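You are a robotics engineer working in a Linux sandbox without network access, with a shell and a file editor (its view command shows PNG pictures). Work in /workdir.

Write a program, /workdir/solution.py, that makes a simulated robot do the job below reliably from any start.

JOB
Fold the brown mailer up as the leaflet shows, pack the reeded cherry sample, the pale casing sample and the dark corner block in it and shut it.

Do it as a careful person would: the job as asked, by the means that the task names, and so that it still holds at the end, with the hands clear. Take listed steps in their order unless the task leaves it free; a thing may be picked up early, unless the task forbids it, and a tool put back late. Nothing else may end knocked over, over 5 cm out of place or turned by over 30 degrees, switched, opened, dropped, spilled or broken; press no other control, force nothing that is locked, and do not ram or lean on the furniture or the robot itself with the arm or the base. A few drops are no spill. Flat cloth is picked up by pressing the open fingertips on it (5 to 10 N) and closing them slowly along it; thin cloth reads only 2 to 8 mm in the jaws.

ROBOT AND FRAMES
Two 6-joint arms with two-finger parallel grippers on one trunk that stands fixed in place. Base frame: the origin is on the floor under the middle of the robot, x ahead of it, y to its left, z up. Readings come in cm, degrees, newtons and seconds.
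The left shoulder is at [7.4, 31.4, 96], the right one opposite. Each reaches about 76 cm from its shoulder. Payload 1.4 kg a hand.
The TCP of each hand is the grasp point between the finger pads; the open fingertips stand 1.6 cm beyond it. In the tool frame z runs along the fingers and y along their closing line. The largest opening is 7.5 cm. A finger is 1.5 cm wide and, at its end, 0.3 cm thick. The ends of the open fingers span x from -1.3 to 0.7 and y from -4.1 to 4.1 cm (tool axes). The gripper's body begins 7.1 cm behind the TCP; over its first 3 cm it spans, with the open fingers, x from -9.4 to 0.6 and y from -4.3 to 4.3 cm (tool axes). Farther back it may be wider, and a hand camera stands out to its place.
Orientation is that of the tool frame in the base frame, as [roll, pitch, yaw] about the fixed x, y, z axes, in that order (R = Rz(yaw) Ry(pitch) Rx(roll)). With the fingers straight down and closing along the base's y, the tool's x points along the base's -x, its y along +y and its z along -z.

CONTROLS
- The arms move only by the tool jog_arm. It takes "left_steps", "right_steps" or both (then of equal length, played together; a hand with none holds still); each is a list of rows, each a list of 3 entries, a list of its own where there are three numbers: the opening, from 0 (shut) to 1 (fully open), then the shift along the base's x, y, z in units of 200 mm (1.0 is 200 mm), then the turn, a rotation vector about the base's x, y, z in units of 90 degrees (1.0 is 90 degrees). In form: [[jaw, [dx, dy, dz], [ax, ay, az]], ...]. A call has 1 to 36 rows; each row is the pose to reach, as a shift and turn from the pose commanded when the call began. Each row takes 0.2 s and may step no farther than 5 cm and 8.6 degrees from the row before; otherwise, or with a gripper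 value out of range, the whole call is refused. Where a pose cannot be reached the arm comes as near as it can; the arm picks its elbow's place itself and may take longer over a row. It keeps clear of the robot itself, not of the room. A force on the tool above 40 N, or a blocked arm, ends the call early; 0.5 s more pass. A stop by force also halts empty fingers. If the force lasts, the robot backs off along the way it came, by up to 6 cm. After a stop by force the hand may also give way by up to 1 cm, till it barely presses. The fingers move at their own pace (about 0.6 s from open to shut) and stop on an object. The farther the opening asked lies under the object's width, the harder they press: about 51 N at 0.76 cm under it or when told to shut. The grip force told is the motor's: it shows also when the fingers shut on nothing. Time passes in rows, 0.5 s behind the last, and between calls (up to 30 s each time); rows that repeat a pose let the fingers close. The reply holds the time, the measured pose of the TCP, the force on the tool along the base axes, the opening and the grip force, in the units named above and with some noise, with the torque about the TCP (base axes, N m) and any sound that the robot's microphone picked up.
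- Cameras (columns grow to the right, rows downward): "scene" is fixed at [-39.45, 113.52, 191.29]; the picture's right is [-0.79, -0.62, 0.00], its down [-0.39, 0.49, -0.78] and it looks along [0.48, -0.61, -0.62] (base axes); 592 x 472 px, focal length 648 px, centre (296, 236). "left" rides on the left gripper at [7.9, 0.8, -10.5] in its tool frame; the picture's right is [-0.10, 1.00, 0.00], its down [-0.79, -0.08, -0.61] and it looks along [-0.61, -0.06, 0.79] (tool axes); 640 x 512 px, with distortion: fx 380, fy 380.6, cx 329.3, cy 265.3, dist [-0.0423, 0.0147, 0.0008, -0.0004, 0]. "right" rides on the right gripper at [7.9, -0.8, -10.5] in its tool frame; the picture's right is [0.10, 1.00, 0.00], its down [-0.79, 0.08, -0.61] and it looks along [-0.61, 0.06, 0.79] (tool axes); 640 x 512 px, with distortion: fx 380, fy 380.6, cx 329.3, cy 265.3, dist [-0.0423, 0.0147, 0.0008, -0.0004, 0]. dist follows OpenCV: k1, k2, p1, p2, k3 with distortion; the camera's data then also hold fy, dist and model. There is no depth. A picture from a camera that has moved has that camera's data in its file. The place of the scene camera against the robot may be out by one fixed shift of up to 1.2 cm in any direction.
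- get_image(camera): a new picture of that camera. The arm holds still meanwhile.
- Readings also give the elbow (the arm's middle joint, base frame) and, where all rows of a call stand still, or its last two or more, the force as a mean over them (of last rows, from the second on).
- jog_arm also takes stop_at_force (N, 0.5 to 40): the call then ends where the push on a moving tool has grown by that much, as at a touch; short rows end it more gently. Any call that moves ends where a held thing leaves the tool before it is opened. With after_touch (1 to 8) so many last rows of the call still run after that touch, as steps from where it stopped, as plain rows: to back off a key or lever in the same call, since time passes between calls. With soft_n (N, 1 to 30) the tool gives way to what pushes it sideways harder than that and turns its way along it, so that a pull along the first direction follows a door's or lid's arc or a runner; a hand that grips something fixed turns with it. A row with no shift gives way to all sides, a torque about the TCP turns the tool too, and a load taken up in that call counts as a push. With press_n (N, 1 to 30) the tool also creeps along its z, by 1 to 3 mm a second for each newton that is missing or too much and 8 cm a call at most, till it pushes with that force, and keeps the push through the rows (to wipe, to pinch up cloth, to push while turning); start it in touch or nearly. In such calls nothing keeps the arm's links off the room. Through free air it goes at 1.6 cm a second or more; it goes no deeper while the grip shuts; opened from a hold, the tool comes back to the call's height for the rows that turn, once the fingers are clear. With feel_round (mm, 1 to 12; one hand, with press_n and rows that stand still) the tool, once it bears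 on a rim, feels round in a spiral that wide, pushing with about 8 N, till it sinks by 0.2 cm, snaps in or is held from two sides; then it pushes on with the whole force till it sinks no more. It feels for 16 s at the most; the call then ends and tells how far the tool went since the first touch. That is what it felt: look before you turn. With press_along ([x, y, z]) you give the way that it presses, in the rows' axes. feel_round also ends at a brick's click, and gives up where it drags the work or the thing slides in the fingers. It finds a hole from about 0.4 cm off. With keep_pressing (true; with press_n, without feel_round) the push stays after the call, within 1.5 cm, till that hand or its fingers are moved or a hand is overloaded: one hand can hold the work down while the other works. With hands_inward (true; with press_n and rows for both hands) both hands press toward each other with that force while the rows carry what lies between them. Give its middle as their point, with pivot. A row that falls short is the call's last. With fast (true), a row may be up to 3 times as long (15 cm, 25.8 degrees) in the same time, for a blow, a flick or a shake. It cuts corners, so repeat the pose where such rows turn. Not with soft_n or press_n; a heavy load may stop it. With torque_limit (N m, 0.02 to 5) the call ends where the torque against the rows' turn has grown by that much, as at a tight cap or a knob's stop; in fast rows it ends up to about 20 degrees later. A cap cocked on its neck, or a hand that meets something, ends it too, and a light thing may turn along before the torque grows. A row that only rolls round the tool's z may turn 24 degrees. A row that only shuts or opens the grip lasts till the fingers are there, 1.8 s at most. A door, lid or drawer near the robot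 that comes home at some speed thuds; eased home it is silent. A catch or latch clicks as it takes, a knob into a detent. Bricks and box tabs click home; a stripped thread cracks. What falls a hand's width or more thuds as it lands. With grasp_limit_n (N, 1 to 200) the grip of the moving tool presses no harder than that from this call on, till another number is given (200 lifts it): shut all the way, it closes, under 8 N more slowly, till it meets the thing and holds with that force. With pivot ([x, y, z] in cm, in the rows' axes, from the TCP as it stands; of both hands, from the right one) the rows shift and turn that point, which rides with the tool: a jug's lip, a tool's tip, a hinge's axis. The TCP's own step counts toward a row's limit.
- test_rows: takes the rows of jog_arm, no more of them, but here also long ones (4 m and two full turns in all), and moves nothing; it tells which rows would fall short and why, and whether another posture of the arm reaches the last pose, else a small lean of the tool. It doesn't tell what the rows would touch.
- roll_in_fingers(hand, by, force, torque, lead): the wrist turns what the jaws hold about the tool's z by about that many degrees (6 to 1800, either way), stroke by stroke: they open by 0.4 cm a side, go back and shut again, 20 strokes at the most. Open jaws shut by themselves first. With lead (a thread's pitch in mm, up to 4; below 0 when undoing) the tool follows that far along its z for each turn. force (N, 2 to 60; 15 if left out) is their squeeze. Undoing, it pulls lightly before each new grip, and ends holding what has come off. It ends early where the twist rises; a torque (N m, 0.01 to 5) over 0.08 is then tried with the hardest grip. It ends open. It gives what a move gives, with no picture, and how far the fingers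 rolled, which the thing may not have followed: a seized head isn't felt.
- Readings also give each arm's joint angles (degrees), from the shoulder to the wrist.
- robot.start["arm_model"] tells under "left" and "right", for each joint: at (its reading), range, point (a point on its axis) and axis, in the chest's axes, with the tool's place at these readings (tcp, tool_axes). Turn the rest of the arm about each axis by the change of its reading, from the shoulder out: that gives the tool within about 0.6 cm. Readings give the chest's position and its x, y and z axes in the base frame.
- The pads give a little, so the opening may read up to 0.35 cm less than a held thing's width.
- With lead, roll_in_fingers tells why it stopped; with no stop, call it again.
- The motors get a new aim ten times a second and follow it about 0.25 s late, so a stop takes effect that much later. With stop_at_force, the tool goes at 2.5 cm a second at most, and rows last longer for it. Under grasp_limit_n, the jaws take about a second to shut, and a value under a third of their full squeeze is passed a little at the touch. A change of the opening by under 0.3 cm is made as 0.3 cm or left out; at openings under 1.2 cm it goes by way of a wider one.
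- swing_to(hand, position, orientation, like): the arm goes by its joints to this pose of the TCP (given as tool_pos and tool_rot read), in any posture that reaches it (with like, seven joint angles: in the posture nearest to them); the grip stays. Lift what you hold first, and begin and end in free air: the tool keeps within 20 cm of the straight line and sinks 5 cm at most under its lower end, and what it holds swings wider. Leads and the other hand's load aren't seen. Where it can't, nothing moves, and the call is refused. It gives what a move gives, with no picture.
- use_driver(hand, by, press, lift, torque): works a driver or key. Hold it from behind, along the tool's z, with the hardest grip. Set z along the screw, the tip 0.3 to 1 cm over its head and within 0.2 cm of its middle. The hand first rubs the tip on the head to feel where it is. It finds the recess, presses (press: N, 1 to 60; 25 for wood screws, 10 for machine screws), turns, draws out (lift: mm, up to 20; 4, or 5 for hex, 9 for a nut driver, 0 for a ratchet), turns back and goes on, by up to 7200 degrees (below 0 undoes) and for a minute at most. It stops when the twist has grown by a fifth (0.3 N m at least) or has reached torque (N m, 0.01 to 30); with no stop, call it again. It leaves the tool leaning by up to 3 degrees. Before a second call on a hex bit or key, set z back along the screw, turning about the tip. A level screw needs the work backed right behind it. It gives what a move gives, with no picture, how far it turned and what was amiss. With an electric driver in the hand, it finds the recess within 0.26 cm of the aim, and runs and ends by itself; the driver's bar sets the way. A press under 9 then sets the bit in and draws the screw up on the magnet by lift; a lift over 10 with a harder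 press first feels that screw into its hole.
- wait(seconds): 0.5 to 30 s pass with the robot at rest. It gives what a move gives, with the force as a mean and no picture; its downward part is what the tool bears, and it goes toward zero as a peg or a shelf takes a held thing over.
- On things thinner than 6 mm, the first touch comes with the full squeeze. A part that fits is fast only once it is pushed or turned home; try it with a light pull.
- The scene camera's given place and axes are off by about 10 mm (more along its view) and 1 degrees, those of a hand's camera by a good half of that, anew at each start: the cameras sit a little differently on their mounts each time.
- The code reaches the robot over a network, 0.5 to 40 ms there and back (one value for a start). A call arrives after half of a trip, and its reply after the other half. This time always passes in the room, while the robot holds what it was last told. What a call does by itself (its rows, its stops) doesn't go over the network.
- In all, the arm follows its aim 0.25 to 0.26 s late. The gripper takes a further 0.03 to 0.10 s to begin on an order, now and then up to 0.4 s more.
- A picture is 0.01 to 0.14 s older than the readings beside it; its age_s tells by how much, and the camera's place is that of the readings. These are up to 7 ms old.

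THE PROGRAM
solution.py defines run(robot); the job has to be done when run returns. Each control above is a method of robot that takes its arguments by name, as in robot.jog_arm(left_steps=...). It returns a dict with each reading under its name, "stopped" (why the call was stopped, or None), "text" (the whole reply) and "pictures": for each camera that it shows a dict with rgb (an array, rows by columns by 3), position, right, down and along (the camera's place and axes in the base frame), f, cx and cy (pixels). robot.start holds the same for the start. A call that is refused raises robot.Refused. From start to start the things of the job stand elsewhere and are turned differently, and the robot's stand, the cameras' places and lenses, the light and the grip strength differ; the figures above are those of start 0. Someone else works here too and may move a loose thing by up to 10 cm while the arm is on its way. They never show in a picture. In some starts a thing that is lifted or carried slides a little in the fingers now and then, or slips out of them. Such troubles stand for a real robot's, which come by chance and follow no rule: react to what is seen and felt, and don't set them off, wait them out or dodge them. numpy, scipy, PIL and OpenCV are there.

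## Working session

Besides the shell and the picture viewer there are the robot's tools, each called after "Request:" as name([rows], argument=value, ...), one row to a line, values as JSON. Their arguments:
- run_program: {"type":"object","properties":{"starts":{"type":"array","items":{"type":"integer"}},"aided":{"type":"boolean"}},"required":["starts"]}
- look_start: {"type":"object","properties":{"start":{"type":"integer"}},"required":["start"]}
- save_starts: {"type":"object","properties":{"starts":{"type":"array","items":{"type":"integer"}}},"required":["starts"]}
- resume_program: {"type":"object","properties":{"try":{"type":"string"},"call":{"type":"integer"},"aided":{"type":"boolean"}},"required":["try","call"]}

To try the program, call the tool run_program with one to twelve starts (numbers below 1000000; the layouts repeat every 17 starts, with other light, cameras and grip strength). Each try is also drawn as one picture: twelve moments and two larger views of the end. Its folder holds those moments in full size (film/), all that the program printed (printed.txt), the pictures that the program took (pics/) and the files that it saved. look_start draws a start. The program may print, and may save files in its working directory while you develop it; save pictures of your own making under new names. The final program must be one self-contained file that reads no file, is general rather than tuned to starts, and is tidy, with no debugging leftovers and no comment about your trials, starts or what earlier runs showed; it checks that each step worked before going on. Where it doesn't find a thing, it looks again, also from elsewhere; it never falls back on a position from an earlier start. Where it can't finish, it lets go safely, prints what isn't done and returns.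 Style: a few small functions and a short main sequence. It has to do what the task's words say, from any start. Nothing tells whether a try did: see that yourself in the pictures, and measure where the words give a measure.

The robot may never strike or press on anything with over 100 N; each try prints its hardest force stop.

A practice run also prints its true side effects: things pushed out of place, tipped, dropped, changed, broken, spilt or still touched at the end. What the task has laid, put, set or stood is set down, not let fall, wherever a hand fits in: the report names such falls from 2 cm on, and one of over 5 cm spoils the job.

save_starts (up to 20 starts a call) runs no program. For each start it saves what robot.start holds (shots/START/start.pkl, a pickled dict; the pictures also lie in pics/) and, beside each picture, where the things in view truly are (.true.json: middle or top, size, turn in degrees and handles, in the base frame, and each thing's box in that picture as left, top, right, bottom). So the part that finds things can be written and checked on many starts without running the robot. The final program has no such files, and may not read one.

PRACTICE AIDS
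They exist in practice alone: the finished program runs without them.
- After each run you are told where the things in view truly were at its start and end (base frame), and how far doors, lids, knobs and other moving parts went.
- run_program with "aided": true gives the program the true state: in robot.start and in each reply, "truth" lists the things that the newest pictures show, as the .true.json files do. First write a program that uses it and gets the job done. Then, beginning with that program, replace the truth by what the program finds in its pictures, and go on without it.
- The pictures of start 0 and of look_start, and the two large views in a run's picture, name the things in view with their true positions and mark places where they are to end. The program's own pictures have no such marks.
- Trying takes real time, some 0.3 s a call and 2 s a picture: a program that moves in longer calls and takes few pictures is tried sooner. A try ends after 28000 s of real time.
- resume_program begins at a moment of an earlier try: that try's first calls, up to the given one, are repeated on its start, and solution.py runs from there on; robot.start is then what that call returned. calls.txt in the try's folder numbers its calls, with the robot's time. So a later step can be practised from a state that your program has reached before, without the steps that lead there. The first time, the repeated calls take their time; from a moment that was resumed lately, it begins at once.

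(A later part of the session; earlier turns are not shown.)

View /workdir/tmp/m.png

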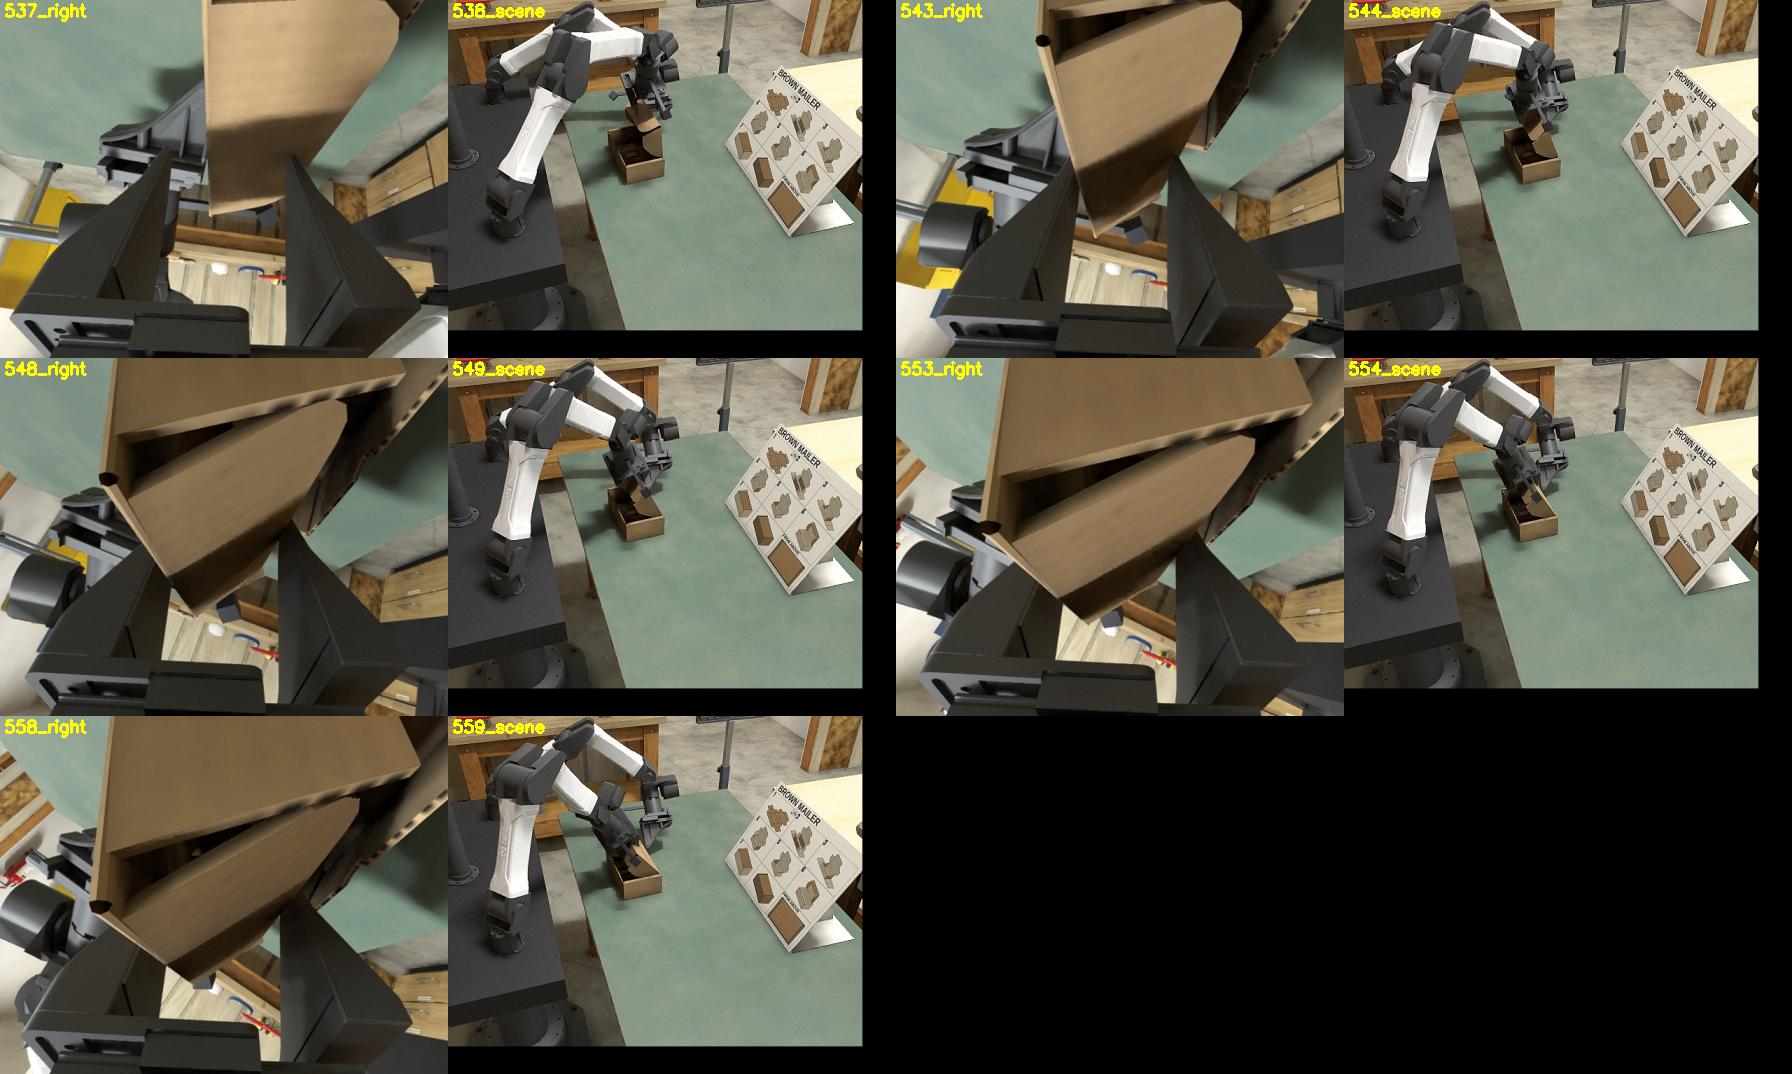

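```bash
cd /workdir; cat solution.py; ls dev runs | head -120
```

```text
import sys; sys.path.insert(0,'/workdir/dev')
from steps import *
def run(robot):
    b=Ctl(robot,resume='077_start16/creased')
    b.only='lid$|tuck'
    try:
        b.look('scene');L,R=[Side(h,b.box()) for h in H]
        b.go('right',R([11,1,24],tool(35,10,-90),jaw=.8));shut(b,R,L);b.check('in')
    except Trouble as e: print('TROUBLE',e)
    b.save()
dev:
__pycache__
c2.py
cal.pkl
ctl.py
dry.py
lib.py
mont.py
steps.py
tail.py
vis.py

runs:
002_start16
003_start16
004_start16
005_start16
006_start13
006_start16
007_start16
008_start16
009_start16
010_start16
011_start16
012_start16
013_start16
014_start16
015_start16
016_start16
017_start16
018_start16
019_start16
020_start16
021_start16
022_start16
023_start16
024_start16
025_start16
026_start16
027_start16
028_start16
029_start16
030_start16
031_start16
032_start16
033_start16
034_start16
035_start16
036_start16
037_start16
038_start16
039_start16
040_start16
041_start16
042_start16
043_start16
044_start16
045_start16
046_start16
047_start16
048_start16
049_start16
050_start16
051_start16
052_start16
053_start16
054_start16
055_start16
056_start16
057_start16
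058_start16
059_start16
060_start16
061_start16
062_start16
063_start16
064_start16
065_start16
066_start16
067_start16
068_start16
069_start16
070_start16
071_start16
072_start16
073_start16
074_start16
075_start16
076_start16
077_start16
078_start16
079_start16
080_start16
081_start16
082_start16
```

```bash
cd /workdir; cat dev/steps.py
```

```text
from c2 import *
cosd=lambda a:np.cos(np.radians(a));sind=lambda a:np.sin(np.radians(a))
def reaching(h,p,least=0):
    d=A(p[:2])-[6,30*SIGN[h]];lean=np.clip((np.linalg.norm(d)-42)*2,least,38);u=A([*unit(d),0])
    return axes(u*sind(lean)-A([0,0,cosd(lean)]),x=-u)
def poke(h,p,z,push=(0,0,0),R=None): return Way(pose([p[0],p[1],74+z],reaching(h,p) if R is None else R),np.zeros(3),A(push,float),0)
PAIRS=[([18,0],[-18,0]),([0,-9.5],[0,25]),([12.5,-8.8],[-11,18.5]),([-12.5,-8.8],[11,18.5])]
def drag(b,goal,N=5):
    for i in range(8):
        box=b.box();turn=wrap(yaw_of(goal)-yaw_of(box))
        if abs(turn)<4 and np.linalg.norm(box[:2,3]-goal[:2,3])<1.5: return
        turn=np.clip(turn*1.25,-50,50);c=app(box,[0,3,0]);shift=app(goal,[0,3,0])-c
        at=lambda p,t:c+shift*t+rot([0,0,1],turn*t)@(app(box,[*p,0])-c)
        pair=max((q for p in PAIRS for q in (p,p[::-1])),key=lambda p:unit(at(p[0],.5)-at(p[1],.5))[1])
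        spot=lambda h,t:at(pair[H.index(h)],t)
        b.move({h:[poke(h,spot(h,0),6),poke(h,spot(h,0),1.2)] for h in H})
        b.move({h:[poke(h,spot(h,0),.1,[0,0,-N])] for h in H},step=.4)
        ts=np.linspace(0,1,12)[1:]
        b.move({h:[poke(h,spot(h,t),.1,.5*N*unit(spot(h,t)-spot(h,t-.01))-[0,0,N]) for t in ts] for h in H},step=1.5)
        b.move({h:[poke(h,spot(h,1),.1,[0,0,-N]),poke(h,spot(h,1),1),poke(h,spot(h,1),6)] for h in H})
def hold(b,S,out,away,tilt,N=15):
    R=tool(tilt);b.arm[S.h].bias*=0
    b.go(S.h,S([out+4*sind(tilt),away,8],R),S([out,away,1.2],R))
    b.go(S.h,S([out,away,.1],R,[0,0,-2]),S([out,away,.1],R,[0,0,-N]),step=.4)
def unhold(b,S,out,away,tilt):
    R=tool(tilt);b.go(S.h,S([out,away,.3],R),S([out+3,away,5],R),S([out+12,away,14],R))
def under(b,S,edge,away,length,part,f=7,jaw=.9,H=3.2,tilt=29):
    w=3.75*jaw+.12;h=S.h;a=b.arm[h]
    back=lambda z:np.sqrt(length**2-z*z)-length
    P=lambda x,z,tilt=0,lean=-5,yaw=7,f=0,fz=0:S([edge+x,away+w,z],tool(tilt,lean,90,yaw),[-f,0,fz],jaw,A([.54,w,0]))
    for i in range(5):
        a.bias*=0
        b.go(h,P(2.5,6),P(1,1))
        b.go(h,P(1,-.4,fz=-.5),step=.3);z=S.of(a.tip()@pose(a.point))[2]
        b.go(h,P(0,z-.25,f=4,fz=-.5),P(0,z-.25,f=8,fz=-.5),P(0,z-.25,f=8,fz=-.5),step=.2)
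        b.go(h,P(0,z-.25,f=f,fz=-.5),P(0,.7,f=f),step=.15)
        b.go(h,P(back(1.5),1.5,f=f),P(back(H*.7),H*.7,12,12,f=f),P(back(H),H,tilt,21,5,f=f),P(back(H),H,tilt,21,-8,f=f*.4),step=.3,turn=4)
        if (b.truth['brown mailer']['tilt'] if part=='base' else b.now(part))>3 or hasattr(b,'dry'): 
            print('under',i);p=A([.54,-w,-2.2]);c=S.of(a.tip(a.goal),p)+[0,0,.5]
            b.go(h,S(c,tool(tilt,21,90,-13),jaw=jaw,point=p),S(c+[0,0,.5],tool(22,33,90,-10),jaw=jaw,point=p),turn=5)
            b.go(h,S([edge-2.5,away,2.6],tool(55),jaw=.7,point=pad(.7)),step=.5,turn=5);return
        b.go(h,P(1,6,10,10))
    raise Trouble('not under')
def U(a): return A([cosd(a),0,sind(a)])
def N(a): return A([-sind(a),0,cosd(a)])
K=.3
def torque(a): return K*(.4*a+6)
def back_wall(b):
    box=b.box();S,O=Side('right',box),Side('left',box);pivot=A([-5.65,-4,.15]);h=S.h
    b.go(h,S([18,0,14],tool(7,0,90),jaw=.9));hold(b,O,8.5,0,55,14);b.look(h)
    under(b,S,11.95,-2,17.6,'base');b.show(S,'fork')
    b.go(h,*[S(pivot+17.6*U(a)+[0,4-a/6,0],tool(54,a-10),jaw=.7,point=pad(.7)+[0,0,-2.4]) for a in(18,26,34)])
    b.go(h,*[S(pivot+10.3*U(33),tool(56,24),jaw=j,point=pad(j)) for j in(.7,.5,.4,.3,.2,.1,.04,0,0,0)],step=1);b.show(S,'pinch')
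    b.go(O.h,O([8.5,0,.3],tool(55)),O([12,0,3.5],tool(55)),O([32,0,10],tool(30)),O([42,0,25],tool(10)))
    W=lambda base,y,down=0,jaw=0,r=10.3:S(pivot+(r-4.5)*U(base)+[box[1,3]+5.65-y,2,0],tool(90-base,24),[0,0,-down],jaw,[0,0,4.93])
    b.go(h,W(33,-24),*[W(t,-24,3) for t in range(40,131,5)],W(135,-24,5));b.wait(6)
    b.go(h,*[W(t,-24,2) for t in range(130,69,-10)],W(70,-20),W(70,2),*[W(t,2,1) for t in(60,45,35,25)],tol=.2);b.see(S,'low',('scene',))
    b.keep['box']=box
def back_over(b,base=25,r=4.8):
    box=b.keep['box'];S,O=Side('right',box),Side('left',box);y=2;h=S.h;b.arm[O.h].bias*=0
    hinge=A([box[1,3]-y,-2,.15]);mirror=A([-hinge[0],-3.5,.15])
    W=lambda base,push=(0,0,0),jaw=0,r=10.3:S(hinge+r*U(base)+[0,-2,0],tool(90-base,24),push,jaw)
    P=lambda wall,f=0,off=.2:O(mirror+r*U(wall-base)-off*N(wall-base),tool(np.interp(wall,[80,150],[60,45]),20),f*N(wall-base))
    b.go(O.h,O(mirror+[22,0,6],tool(55,20)),O(mirror+[12,0,3.5],tool(60,20)),P(70),tol=.3)
    for ws in((80,90,100),(110,120,130),(138,145),(151,156),(160,)):
        fs=[np.interp(w,[70,130,158],[0,10,16]) for w in ws]
        b.move({O.h:[P(w,f) for w,f in zip(ws,fs)],h:[W(base,.3*f*N(base)-[.7*f*sind(w-base),0,2]) for w,f in zip(ws,fs)]},step=.5,tol=.3,tries=2)
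        b.see(O,ws[-1],('scene',));b.show(S)
    b.wait(12);b.see(O,'held',H+('scene',))
    for a in b.arm.values(): a.bias*=0
    b.move({O.h:[P(140,7),P(120,4),P(100),P(80),O(mirror+[14,0,4],tool(60,20)),O(mirror+[30,0,8],tool(40,20)),O(mirror+[40,0,25],tool(10,10))],h:[W(base,[-5,0,-1]),W(base,[-3,0,-1]),W(base,[0,0,-1])]})
    b.see(S,'let go',('scene',))
    b.go(h,*[W(t,[0,0,-1]) for t in(40,55,70,86)],tol=.2)
    b.go(h,W(86,jaw=.3),W(86,jaw=.7),W(86,jaw=.7),W(86,jaw=.7,r=22),S([22,-4,26],tool(10,10),jaw=.7));b.see(S,'free',('scene',))
    b.keep['flat']=pose([box[0,3],y-5.65,74],box[:3,:3])
STATION=pose([43,0,74],rot([0,0,1],-90))
def front_wall(b):
    box=b.keep['flat'];S=Side('left',box);h=S.h;pivot=A([5.65,-5,.15]);b.arm[h].bias*=0
    W=lambda base,wall,r=3.2,jaw=0,down=0:S(pivot+11.3*U(180-base)+r*U(180-base-wall),tool(base+wall-90,24),[0,0,-down],jaw)
    b.go(h,W(80,0,13,.8),W(80,0,3.2,.8),tol=.2)
    b.go(h,*[W(80,0,jaw=j) for j in(.6,.4,.2,.1,0,0,0)]);b.show(S,'pinch');print(b.st[h+'_opening'])
    b.go(h,W(70,0),W(60,0),*[W(60*(1-t),90*t) for t in(.2,.4,.6,.8,1)],W(0,90,down=2),turn=4,step=1.5);b.show(S,'down')
    w=W(0,90,down=1)
    b.go(h,*[w._replace(T=blend(box,STATION,t)@inv(box)@w.T) for t in np.linspace(0,1,10)[1:]],turn=5)
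    S=Side(h,STATION);b.go(h,S([5,-5.65,3.35],tool(24,0,-90),[0,0,-4]));b.look('scene');b.show(S,'turned')
def ears(b,h,back=78):
    S=Side(h,STATION);arm=b.arm[h];arm.bias*=0
    def at(end,a,r=3.6,z=3.1,lean=None,f=0):
        wall=back if end>0 else 90
        if lean is None: lean=np.interp(a,[0,45,85],[10,25,45]) if end>0 else 25-max(0,a)*10/145
        return S([9.5+r*cosd(a)+.5*sind(a),end*(5.65+z/np.tan(np.radians(wall))-r*sind(a)+.6*cosd(a)),z],tool(45,lean),[-f*sind(a),-f*end*cosd(a),0])
    b.go(h,at(1,0,14,12,15),at(1,-20,7,4,10),at(1,-28),tol=.3)
    for end in(1,-1):
        for ts in((0,15,30,45,60,75),(90,105,120),(135,150)):
            b.go(h,*[at(end,t,f=min(2,t/30)) for t in ts],step=1,tol=.3)
        b.wait(7);b.see(S,'held',(OTHER[h],'scene'));arm.bias*=0
        b.go(h,at(end,120),at(end,90),at(end,70),at(end,60,8,9))
        if end>0: b.go(h,at(-1,-20,6,10),at(-1,-32),tol=.3)
    b.see(S,'ears')
def holder(O,wall=90,roll=0,down=0,jaw=0,x=5):
    w=O([x,-5.65-3.2*cosd(wall),.15+3.2*sind(wall)],rot([1,0,0],90-wall)@tool(24,0,-90),[0,0,-down],jaw)
    edge=O.M@pose([9.8,0,0]);return w._replace(T=edge@pose(R=rot([0,1,0],roll))@inv(edge)@w.T)
def rolled(O,w,by):
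    edge=O.M@pose([9.8,0,0]);return w._replace(T=edge@pose(R=rot([0,1,0],by))@inv(edge)@w.T,push=w.push*0)
def raise_side(b,h,grip,L=30):
    S,O=Side(h,STATION),Side(OTHER[h],STATION);b.arm[h].bias*=0
    def B(x,z,tilt,gap): return S([x,.5,z],tool(tilt,L),jaw=gap/7.5,point=-pad(gap/7.5))
    b.move({O.h:[rolled(O,grip,8)],h:[S([27,.5,10],tool(45,25)),S([27,.5,1.2],tool(55,25))]},tol=.3)
    b.go(h,S([20,.5,1.2],tool(55,25)),step=1)
    arc=lambda a:S(A([9.83,.5,.15])+10.3*U(a),tool(55,25))
    b.move({O.h:[rolled(O,grip,8),rolled(O,grip,4),grip],h:[arc(a) for a in(10,20,30,40,50)]},step=1)
    b.go(h,B(16.3,8.3,58,2.5),B(14.5,8,55,4.7),B(12,8.8,55,4.7),B(10,9.2,55,4.7),step=1,tol=.25);b.see(S,'up',(O.h,'scene'))
def roll(b,h,L=30):
    S,O=Side(h,STATION),Side(OTHER[h],STATION)
    def see(t): c='CLICK' if 'click' in b.last['text'] else '';b.see(S,f"{t} {b.st[h+'_opening']} {c}",(O.h,'scene'))
    def B(x,z,tilt,gap,fx=0,fz=0): return S([x,.3,z],tool(tilt,L),[-fx,0,-fz],jaw=gap/7.5,point=-pad(gap/7.5)+[.3,0,0])
    top=lambda a:B(9.83-2.8*sind(a)+.2*cosd(a),6.44+2.8*cosd(a)+.2*sind(a),50,4.8,4*cosd(a),4*sind(a))
    for ts in((15,30,45),(60,75),(90,100)): b.go(h,*map(top,ts),step=.6,tol=.25);see(ts[-1])
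    b.wait(5)
    def inner(a,r,tilt):
        x=9.13-r*cosd(a)-.15*sind(a);return B(x,6.44-r*sind(a)+.15*cosd(a),tilt,(10-x)/cosd(tilt),0,4)
    for ps in(((10,2.1,35),(25,2.2,20)),((45,2.5,10),),((60,3,3),(72,3.8,0)),((82,4.3,0),),((90,4.6,0),)):
        b.go(h,*[inner(*p) for p in ps],step=.4,turn=4,tol=.25);see(ps[-1][0])
def clamped(S,y=.6,z=.6,jaw=0,down=0,tilt=0): return S([9.5,y,z],tool(tilt,40),[0,0,-down],jaw,A([.54,0,0]))
def clamp(b,h):
    S,O=Side(h,STATION),Side(OTHER[h],STATION);b.arm[h].bias*=0
    b.move({O.h:[holder(O,91,0,4)],h:[S([16,-1,12],tool(15,35),jaw=.6),S([10,.9,9],tool(0,40),jaw=.6)]})
    b.go(h,clamped(S,.9,2.2,.6),tol=.15);b.see(S,'over',(h,'scene'))
    b.go(h,clamped(S,.9,2.2,.25),clamped(S,.9,2.2,.12),*[clamped(S,.9,2.2,0)]*5,grasp_limit_n=10);b.see(S,f"light {b.st[h+'_opening']}",(h,'scene'))
    for y,z,f in((.8,1.6,6),(.7,1.1,10),(.6,.7,14),(.6,.7,18)):
        b.go(h,clamped(S,y,z,0,f),step=.2);b.see(S,f,('scene',))
def ear(b,S,end,back=78,top=132):
    h=S.h;arm=b.arm[h];arm.bias*=0
    def at(a,r=4,z=None,lean=None,f=0):
        wall=back if end>0 else 90;tilt=45 if end>0 else np.interp(a,[45,110],[15,40]);d=r*sind(a)-.6*cosd(a)
        if z is None: z=np.interp(a,[30,90],[3,1.6]) if end>0 else 3
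        if lean is None: lean=np.interp(a,[0,45,85],[10,25,45]) if end>0 else 25-max(0,a)*10/145
        return S([9.5+r*cosd(a)+.5*sind(a),end*(5.65+z*cosd(wall)-d*sind(wall)),z*sind(wall)+d*cosd(wall)],tool(tilt,lean),[-f*sind(a),-f*end*cosd(a),0])
    b.go(h,*([at(0,14,12,15),at(-20,7,4,10),at(-28)] if end>0 else [at(-30,5,11),at(-32)]),tol=.3)
    for ts in((0,15,30,45,60,75),(90,105),(120,top)):
        b.go(h,*[at(t,f=min(2,t/30)) for t in ts],step=1,tol=.3)
    b.wait(9);b.see(S,'held',(OTHER[h],'scene'));arm.bias*=0
    b.go(h,at(110),at(90),at(70),at(60,5,10));b.see(S,'ear')
def prefold(b,S,O,grip):
    h=S.h;b.arm[h].bias*=0
    b.move({O.h:[rolled(O,grip,8)],h:[S([27,0,10],tool(45,25)),S([27,0,1.2],tool(55,25))]},tol=.3)
    b.go(h,S([20.5,0,1.2],tool(55,25)),step=1)
    arc=lambda a,f=0:S(A([16.12,0,.15])+4.5*U(a)-.35*N(a),tool(55-max(0,a-110)*.4,25),f*N(a))
    b.move({O.h:[rolled(O,grip,8),rolled(O,grip,4),grip],h:[arc(a) for a in(20,35,50)]},step=1);b.see(S,'50',(O.h,'scene'))
    for ts in((70,90,110),(125,140,152)): b.go(h,*[arc(a,3) for a in ts],step=1,tol=.3)
    b.wait(9);b.see(S,'held',(O.h,'scene'));b.arm[h].bias*=0
    b.go(h,arc(130),arc(100),arc(80),S([22,0,10],tool(35,25)));b.see(S,'strip')
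def raise_L(b,S,O,grip):
    h=S.h;b.arm[h].bias*=0
    b.move({O.h:[rolled(O,grip,8)],h:[S([22,0,10],tool(45,25)),S([21,0,1],tool(58,25))]},tol=.3)
    b.go(h,S([14.8,0,1],tool(58,25)),step=1)
    arc=lambda a,f=0:S(A([9.83,0,.15])+4.6*U(a)-.35*N(a),tool(58,25),f*N(a))
    b.move({O.h:[rolled(O,grip,8),rolled(O,grip,4),grip],h:[arc(a) for a in(20,32,45)]},step=1);b.see(S,'45',(O.h,'scene'))
    b.go(h,*[arc(a,a/15) for a in(55,65,75,83,90)],step=.5,tol=.3)
    b.wait(7);b.see(S,'held',(O.h,'scene'));b.arm[h].bias*=0
    b.go(h,arc(70),arc(45),S([17,0,4],tool(58,25)));b.see(S,'L',(O.h,'scene'))
def close_roll(b,S,O,y=.3,L=28):
    h=S.h;b.arm[h].bias*=0
    def see(t): b.see(S,f"{t} {b.st[h+'_opening']}",(O.h,'scene'))
    def V(p,tilt,gap,f=(0,0,0)): return S([p[0],y,p[2]],tool(tilt,L),f,gap/7.5,pad(gap/7.5))
    def vee(a,r,tilt,f=0): return V(A([9.83,0,.15])+r*U(a)-.15*N(a),tilt,(6.4-r)/sind(tilt+a-90),f*(N(a)-U(a)))
    def inner(a,r,tilt,f=4):
        x=9.13-r*cosd(a)-.15*sind(a);z=6.44-r*sind(a)+.15*cosd(a);gap=(10-x)/cosd(tilt)
        return V([10,0,z-gap*sind(tilt)],tilt,gap,[0,0,-f*cosd(a)])
    b.go(h,V([19,0,6],58,6),V([19,0,6],58,6),V([16,0,4.4],58,6),tol=.3)
    b.go(h,vee(50,4.5,58),step=.5);see('vee')
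    b.go(h,vee(60,4.4,50,1),vee(70,4.3,42,2),vee(80,4.1,33,2),vee(90,3.95,24,3),step=.4,turn=4,tol=.3,tries=2);see(90)
    b.go(h,inner(15,4.7,12,2),inner(30,4.9,4,2),inner(45,5,0,2),inner(60,5.3,0,2),step=.4,turn=4,tol=.3,tries=2);see(60)
    b.go(h,*[V([10,0,1.6],0,g) for g in(3.2,2.8,2.4,2,1.6,1.2,.7,0,0,0)],step=.4,turn=4);see('shut')
    b.wait(3);see('shut')
    b.go(h,*[V([10.3,0,1.6],0,2)]*4);see('open')
def nudge(b,S):
    h=S.h;b.arm[h].bias*=0;R=tool(55,5)
    b.go(h,S([19,6,14],R),S([18,13,14],R),S([10.5,12,12.5],R),S([10.5,8,12.5],R))
    b.go(h,S([10.5,4.8,12.5],R,[0,-1.5,0]),step=.6,tol=.3);b.see(S,'nudge',('scene',));b.arm[h].bias*=0
    b.go(h,S([10.5,7,12.5],R),step=.4);b.go(h,S([10.5,10,12.5],R),S([19,10,14],R));b.wait(2);b.see(S,'nudged',('scene',))

def on_roll(S,down=4,jaw=0,z=2.8): return S([9.5,.3,z],tool(0,28),[0,0,-down],jaw)
def pack(b,h,name,X):
    a=b.arm[h];a.bias*=0;b.look('scene');t=b.truth[name];c=A(t['centre']);wide=4.6 if 'block' in name else 4.4
    radial=np.degrees(np.arctan2(c[1]-30*SIGN[h],c[0]-6));step=90 if 'block' in name else 180
    heading=radial+(t['yaw']+90-radial+step/2)%step-step/2;print(name,t['yaw'],t.get('size'),heading)
    def at(p,heading,z,gap,down=0):
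        R=rot([0,0,1],heading);return Way(pose([p[0],p[1],74+z]-.35*R[:,0],R@rot([0,1,0],-25)@DOWN),A([.54,0,0]),A([0,0,-down]),gap/7.5)
    b.go(h,at(c,heading,14,7),at(c,heading,3.5,7),tol=.25);b.go(h,at(c,heading,.45,7),step=1,tol=.25)
    b.go(h,*[at(c,heading,.45,g) for g in(5.5,4.5,3,3,3)],grasp_limit_n=30);print('grip',b.st[h+'_opening'],b.st[h+'_grip_force'])
    box=b.box();S=Side(h,box)
    P=lambda x,z,gap=3,tilt=0,down=0:S([x,0,z],tool(tilt,25),[0,0,-down],gap/7.5,A([.54,0,0]))
    x=min(X,3.8)
    b.go(h,at(c,heading,12,3),S([24,-2,12],tool(0,25),jaw=.4),P(x,12),P(x,8),tol=.25);b.go(h,P(x,3),step=1,tol=.2);b.go(h,P(x,.65,down=2),step=.5);b.see(S,'down',('scene',))
    b.go(h,*[P(x,.8,wide+.6)]*3,*([P(X+.3,1.1,wide+.6,-15)] if X else []),step=.5,turn=3,tol=.2)
    b.go(h,P(x,8,wide+.6,-10*bool(X)),P(x,14,wide+.6));b.look('scene');print(name,app(inv(b.box()),b.truth[name]['centre']),b.truth[name]['yaw'],name in b.fresh,b.where())
    b.go(h,S([24,-6,22],tool(10,10),jaw=.7))
REST=lambda S:S([26,-8,24],tool(10,10),jaw=.7)
def top(S,back=0,jaw=0,down=0): return S(A([3.5,5.65,15.4])+back*A([sind(45),0,cosd(45)]),tool(45,0,-90),[0,0,-down],jaw)
def take_top(b,S):
    h=S.h;b.arm[h].bias*=0
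    b.go(h,S([20,3,25],tool(40,5,-70),jaw=.7),top(S,11,.7),tol=.3);b.go(h,top(S,0,.7),tol=.2)
    b.go(h,*[top(S,0,j) for j in(.5,.3,.15,0,0,0)],top(S,0,0,3),grasp_limit_n=200);print('top',b.st[h+'_opening'])
def leave_top(b,S): b.go(S.h,top(S),*[top(S,0,.6)]*3,top(S,11,.6),S([20,3,25],tool(40,5,-70),jaw=.7),REST(S))
def wing(b,S,last=157):
    h=S.h;arm=b.arm[h];arm.bias*=0
    def at(a,r=4.4,z=13,f=0):
        return S([8.7+r*cosd(a)+.5*sind(a),5.65-r*sind(a)+.6*cosd(a),z],tool(np.interp(a,[90,150],[50,55]),np.interp(a,[0,60,150],[5,15,40])),[-f*sind(a),-f*cosd(a),0])
    b.go(h,at(0,14,16),at(-15,10),at(-25),tol=.3)
    for ts in((0,15,30,45,60,75),(90,105,120),(135,150,last)):
        b.go(h,*[at(t,f=t/60) for t in ts],step=1,tol=.3,tries=2);b.see(S,ts[-1],('scene',))
    b.wait(9);b.see(S,'held');arm.bias*=0
    b.go(h,at(140,f=1),at(110),at(90),at(70),at(50,10),REST(S));b.see(S,'wing')

def lid_at(lid,tuck=0): return pose([0,5.65,6.47],rot([1,0,0],lid))@pose([0,0,10.96],rot([1,0,0],tuck))
def stop(O,y=0,push=0): return O([7,6.35+y,5],tool(50,-3),[0,-push,0])
def put_stop(b,O):
    b.arm[O.h].bias*=0
    b.go(O.h,O([20,8,14],tool(45,0)),O([13,8.5,9],tool(50,-3)),stop(O,1.5),tol=.3);b.go(O.h,stop(O,.1),step=.5,tol=.15)
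def crease_tuck(b,S,O,last=107):
    h=S.h;b.arm[h].bias*=0
    def at(a,back=0,jaw=0,down=0):
        T=lid_at(np.interp(a,[60,107],[-1,-18]),a);return S(app(T,A([3.5,0,3])+back*A([.707,0,.707])),T[:3,:3]@tool(45,0,-90),[0,0,-down],jaw)
    b.go(h,top(S),*[top(S,0,.3)]*3,at(0,0,.3),tol=.15);b.go(h,*[at(0,0,j) for j in(.15,0,0,0)]);print('tuck',b.st[h+'_opening'])
    for ts in((15,30,45,60),(75,90),(100,last)):
        b.go(h,*[at(t,down=2) for t in ts],step=1,turn=5,tol=.3,tries=2);b.see(S,ts[-1],('scene',))
    b.wait(9);b.see(S,'held');b.arm[h].bias*=0
    b.go(h,at(100),at(85),at(70),*[at(65,0,.4)]*3,at(65,7,.4),step=1.5,turn=5);b.see(S,'creased')
def tuck_in(b,S,O):
    h=S.h;b.arm[h].bias*=0
    def at(lid,tuck,off=.3,f=0,r=3.8):
        T=lid_at(lid,tuck);return S(app(T,[-1,off,r]),tool(25,np.interp(lid+tuck,[60,160],[20,35]),-90),T[:3,:3]@[0,-f,0],0,A([.4,0,0]))
    def see(t): b.see(S,t,('left','scene'))
    b.go(h,S([12,-2,26],tool(25,20,-90)),at(0,57,4),at(0,57,1),tol=.25)
    for ps in(((0,57),(15,63),(30,73)),((42,85),(49,98)),((52,113),),((60,113),),((69,110),)):
        b.go(h,*[at(l,t,f=(t-57)/12) for l,t in ps],step=.6,tol=.25,tries=2);see(ps[-1])
    b.arm[h].bias*=0;b.go(h,at(66,100),at(62,90,1.5),S([0,-7,14],tool(25,35,-90)),step=.6);see('free')
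def press_lid(b,S):
    h=S.h;b.arm[h].bias*=0
    at=lambda lid,f=0:S(app(lid_at(lid),[0,.3,-2]),tool(25,20,-90),[0,0,-f],0,A([.54,0,0]))
    b.go(h,S([0,-3,17],tool(25,20,-90)),at(62))
    b.go(h,at(70,2),at(80,4),at(90,6),step=.5,tol=.2,tries=2);b.see(S,'shut',('left','scene'))
    b.go(h,at(92,10),step=.5);b.wait(9);b.see(S,'held',('left','scene'));b.arm[h].bias*=0
    b.go(h,at(88,2),at(80),at(60),REST(S));b.wait(3);b.see(S,'end')
def crease_lid(b,S,O):
    h=S.h
    for a in b.arm.values(): a.bias*=0
    def pinch(lid,back=0,jaw=0,down=0):
        T=lid_at(lid);return S(app(T,A([3.5,0,-2.03])+back*A([.707,0,.707])),T[:3,:3]@tool(45,0,-90),[0,0,-down],jaw)
    def on_lid(lid,r=5,off=.2,f=0):
        T=lid_at(lid);return O(app(T,[1,off+.4*cosd(lid),r-10.96]),tool(45,0),[0,0,-f])
    def see(t): b.see(S,t,('left','right','scene'));b.show(O)
    b.move({h:[pinch(l,down=4) for l in(0,15,30,45,55,64)],O.h:[O([20,4,18],tool(45,0))]},step=1,turn=4,tol=.25,tries=2)
    b.go(O.h,on_lid(64,off=4),on_lid(64,off=1),tol=.2);b.go(O.h,on_lid(66,f=4),step=.3);b.arm[h].bias*=0;see('pinch')
    b.go(h,*[pinch(63,0,.5)]*4);see('open');b.go(h,pinch(63,11,.5),S([16,-10,20],tool(35,25,-90),jaw=.7),step=1.5);see('left')
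    b.go(O.h,on_lid(76,f=5),on_lid(87,f=7),step=.3,tol=.2,tries=2);b.wait(8);see('down');b.arm[O.h].bias*=0
    b.go(O.h,on_lid(75,f=3),on_lid(60,f=1),on_lid(45),on_lid(45,off=3),step=.5);see('up')
def shut(b,S,O):
    h=S.h;b.arm[h].bias*=0;R=lambda lean:rot([1,0,0],lean)@tool(30,0,-90)
    def near(lid,tuck,gap=None,off=.3,r=4.2):
        T=lid_at(lid,tuck);p=app(T,[0,off,r]);lean=np.interp(lid,[20,52,67],[4,12,27])
        gap=gap or (.2-app(inv(lid_at(lid)),p)[1])/cosd(lid-lean)
        return S(p,R(lean),T[:3,:3]@[0,-(tuck-57)/30,0],gap/7.5,-pad(gap/7.5,-.5))
    def far(lid,r,lean,gap,f=0,off=.2): return S(app(lid_at(lid),[0,off,r-10.96]),R(lean),[0,0,-f],gap/7.5,pad(gap/7.5,.5))
    def see(t): b.see(S,f"{t} {b.st[h+'_opening']}",('right','scene'))
    b.go(h,near(0,57,6,4),near(0,57,6,1.2),tol=.3)
    b.go(h,*[near(t/20-3,t,6) for t in(60,75,90,102,112)],step=.6,tol=.25,tries=2);see('tuck')
    b.go(h,*[near(3,112)]*3)
    for ls in((10,20,30),(40,50),(58,),(66,)): b.go(h,*[near(l,112) for l in ls],step=.5,turn=3,tol=.25,tries=2);see(ls[-1])
    b.go(h,far(68,6,20,7.5,3),step=.4,turn=3);see('open')
    b.go(h,far(80,6,15,7.5,6),far(90,6,15,7.5,10),step=.4,tol=.2,tries=2);see('down')
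    b.wait(8);b.arm[h].bias*=0;b.go(h,far(88,6,15,7.5,3),far(80,6,15,7.5),far(80,6,15,7.5,off=6),REST(S));see('free')
```

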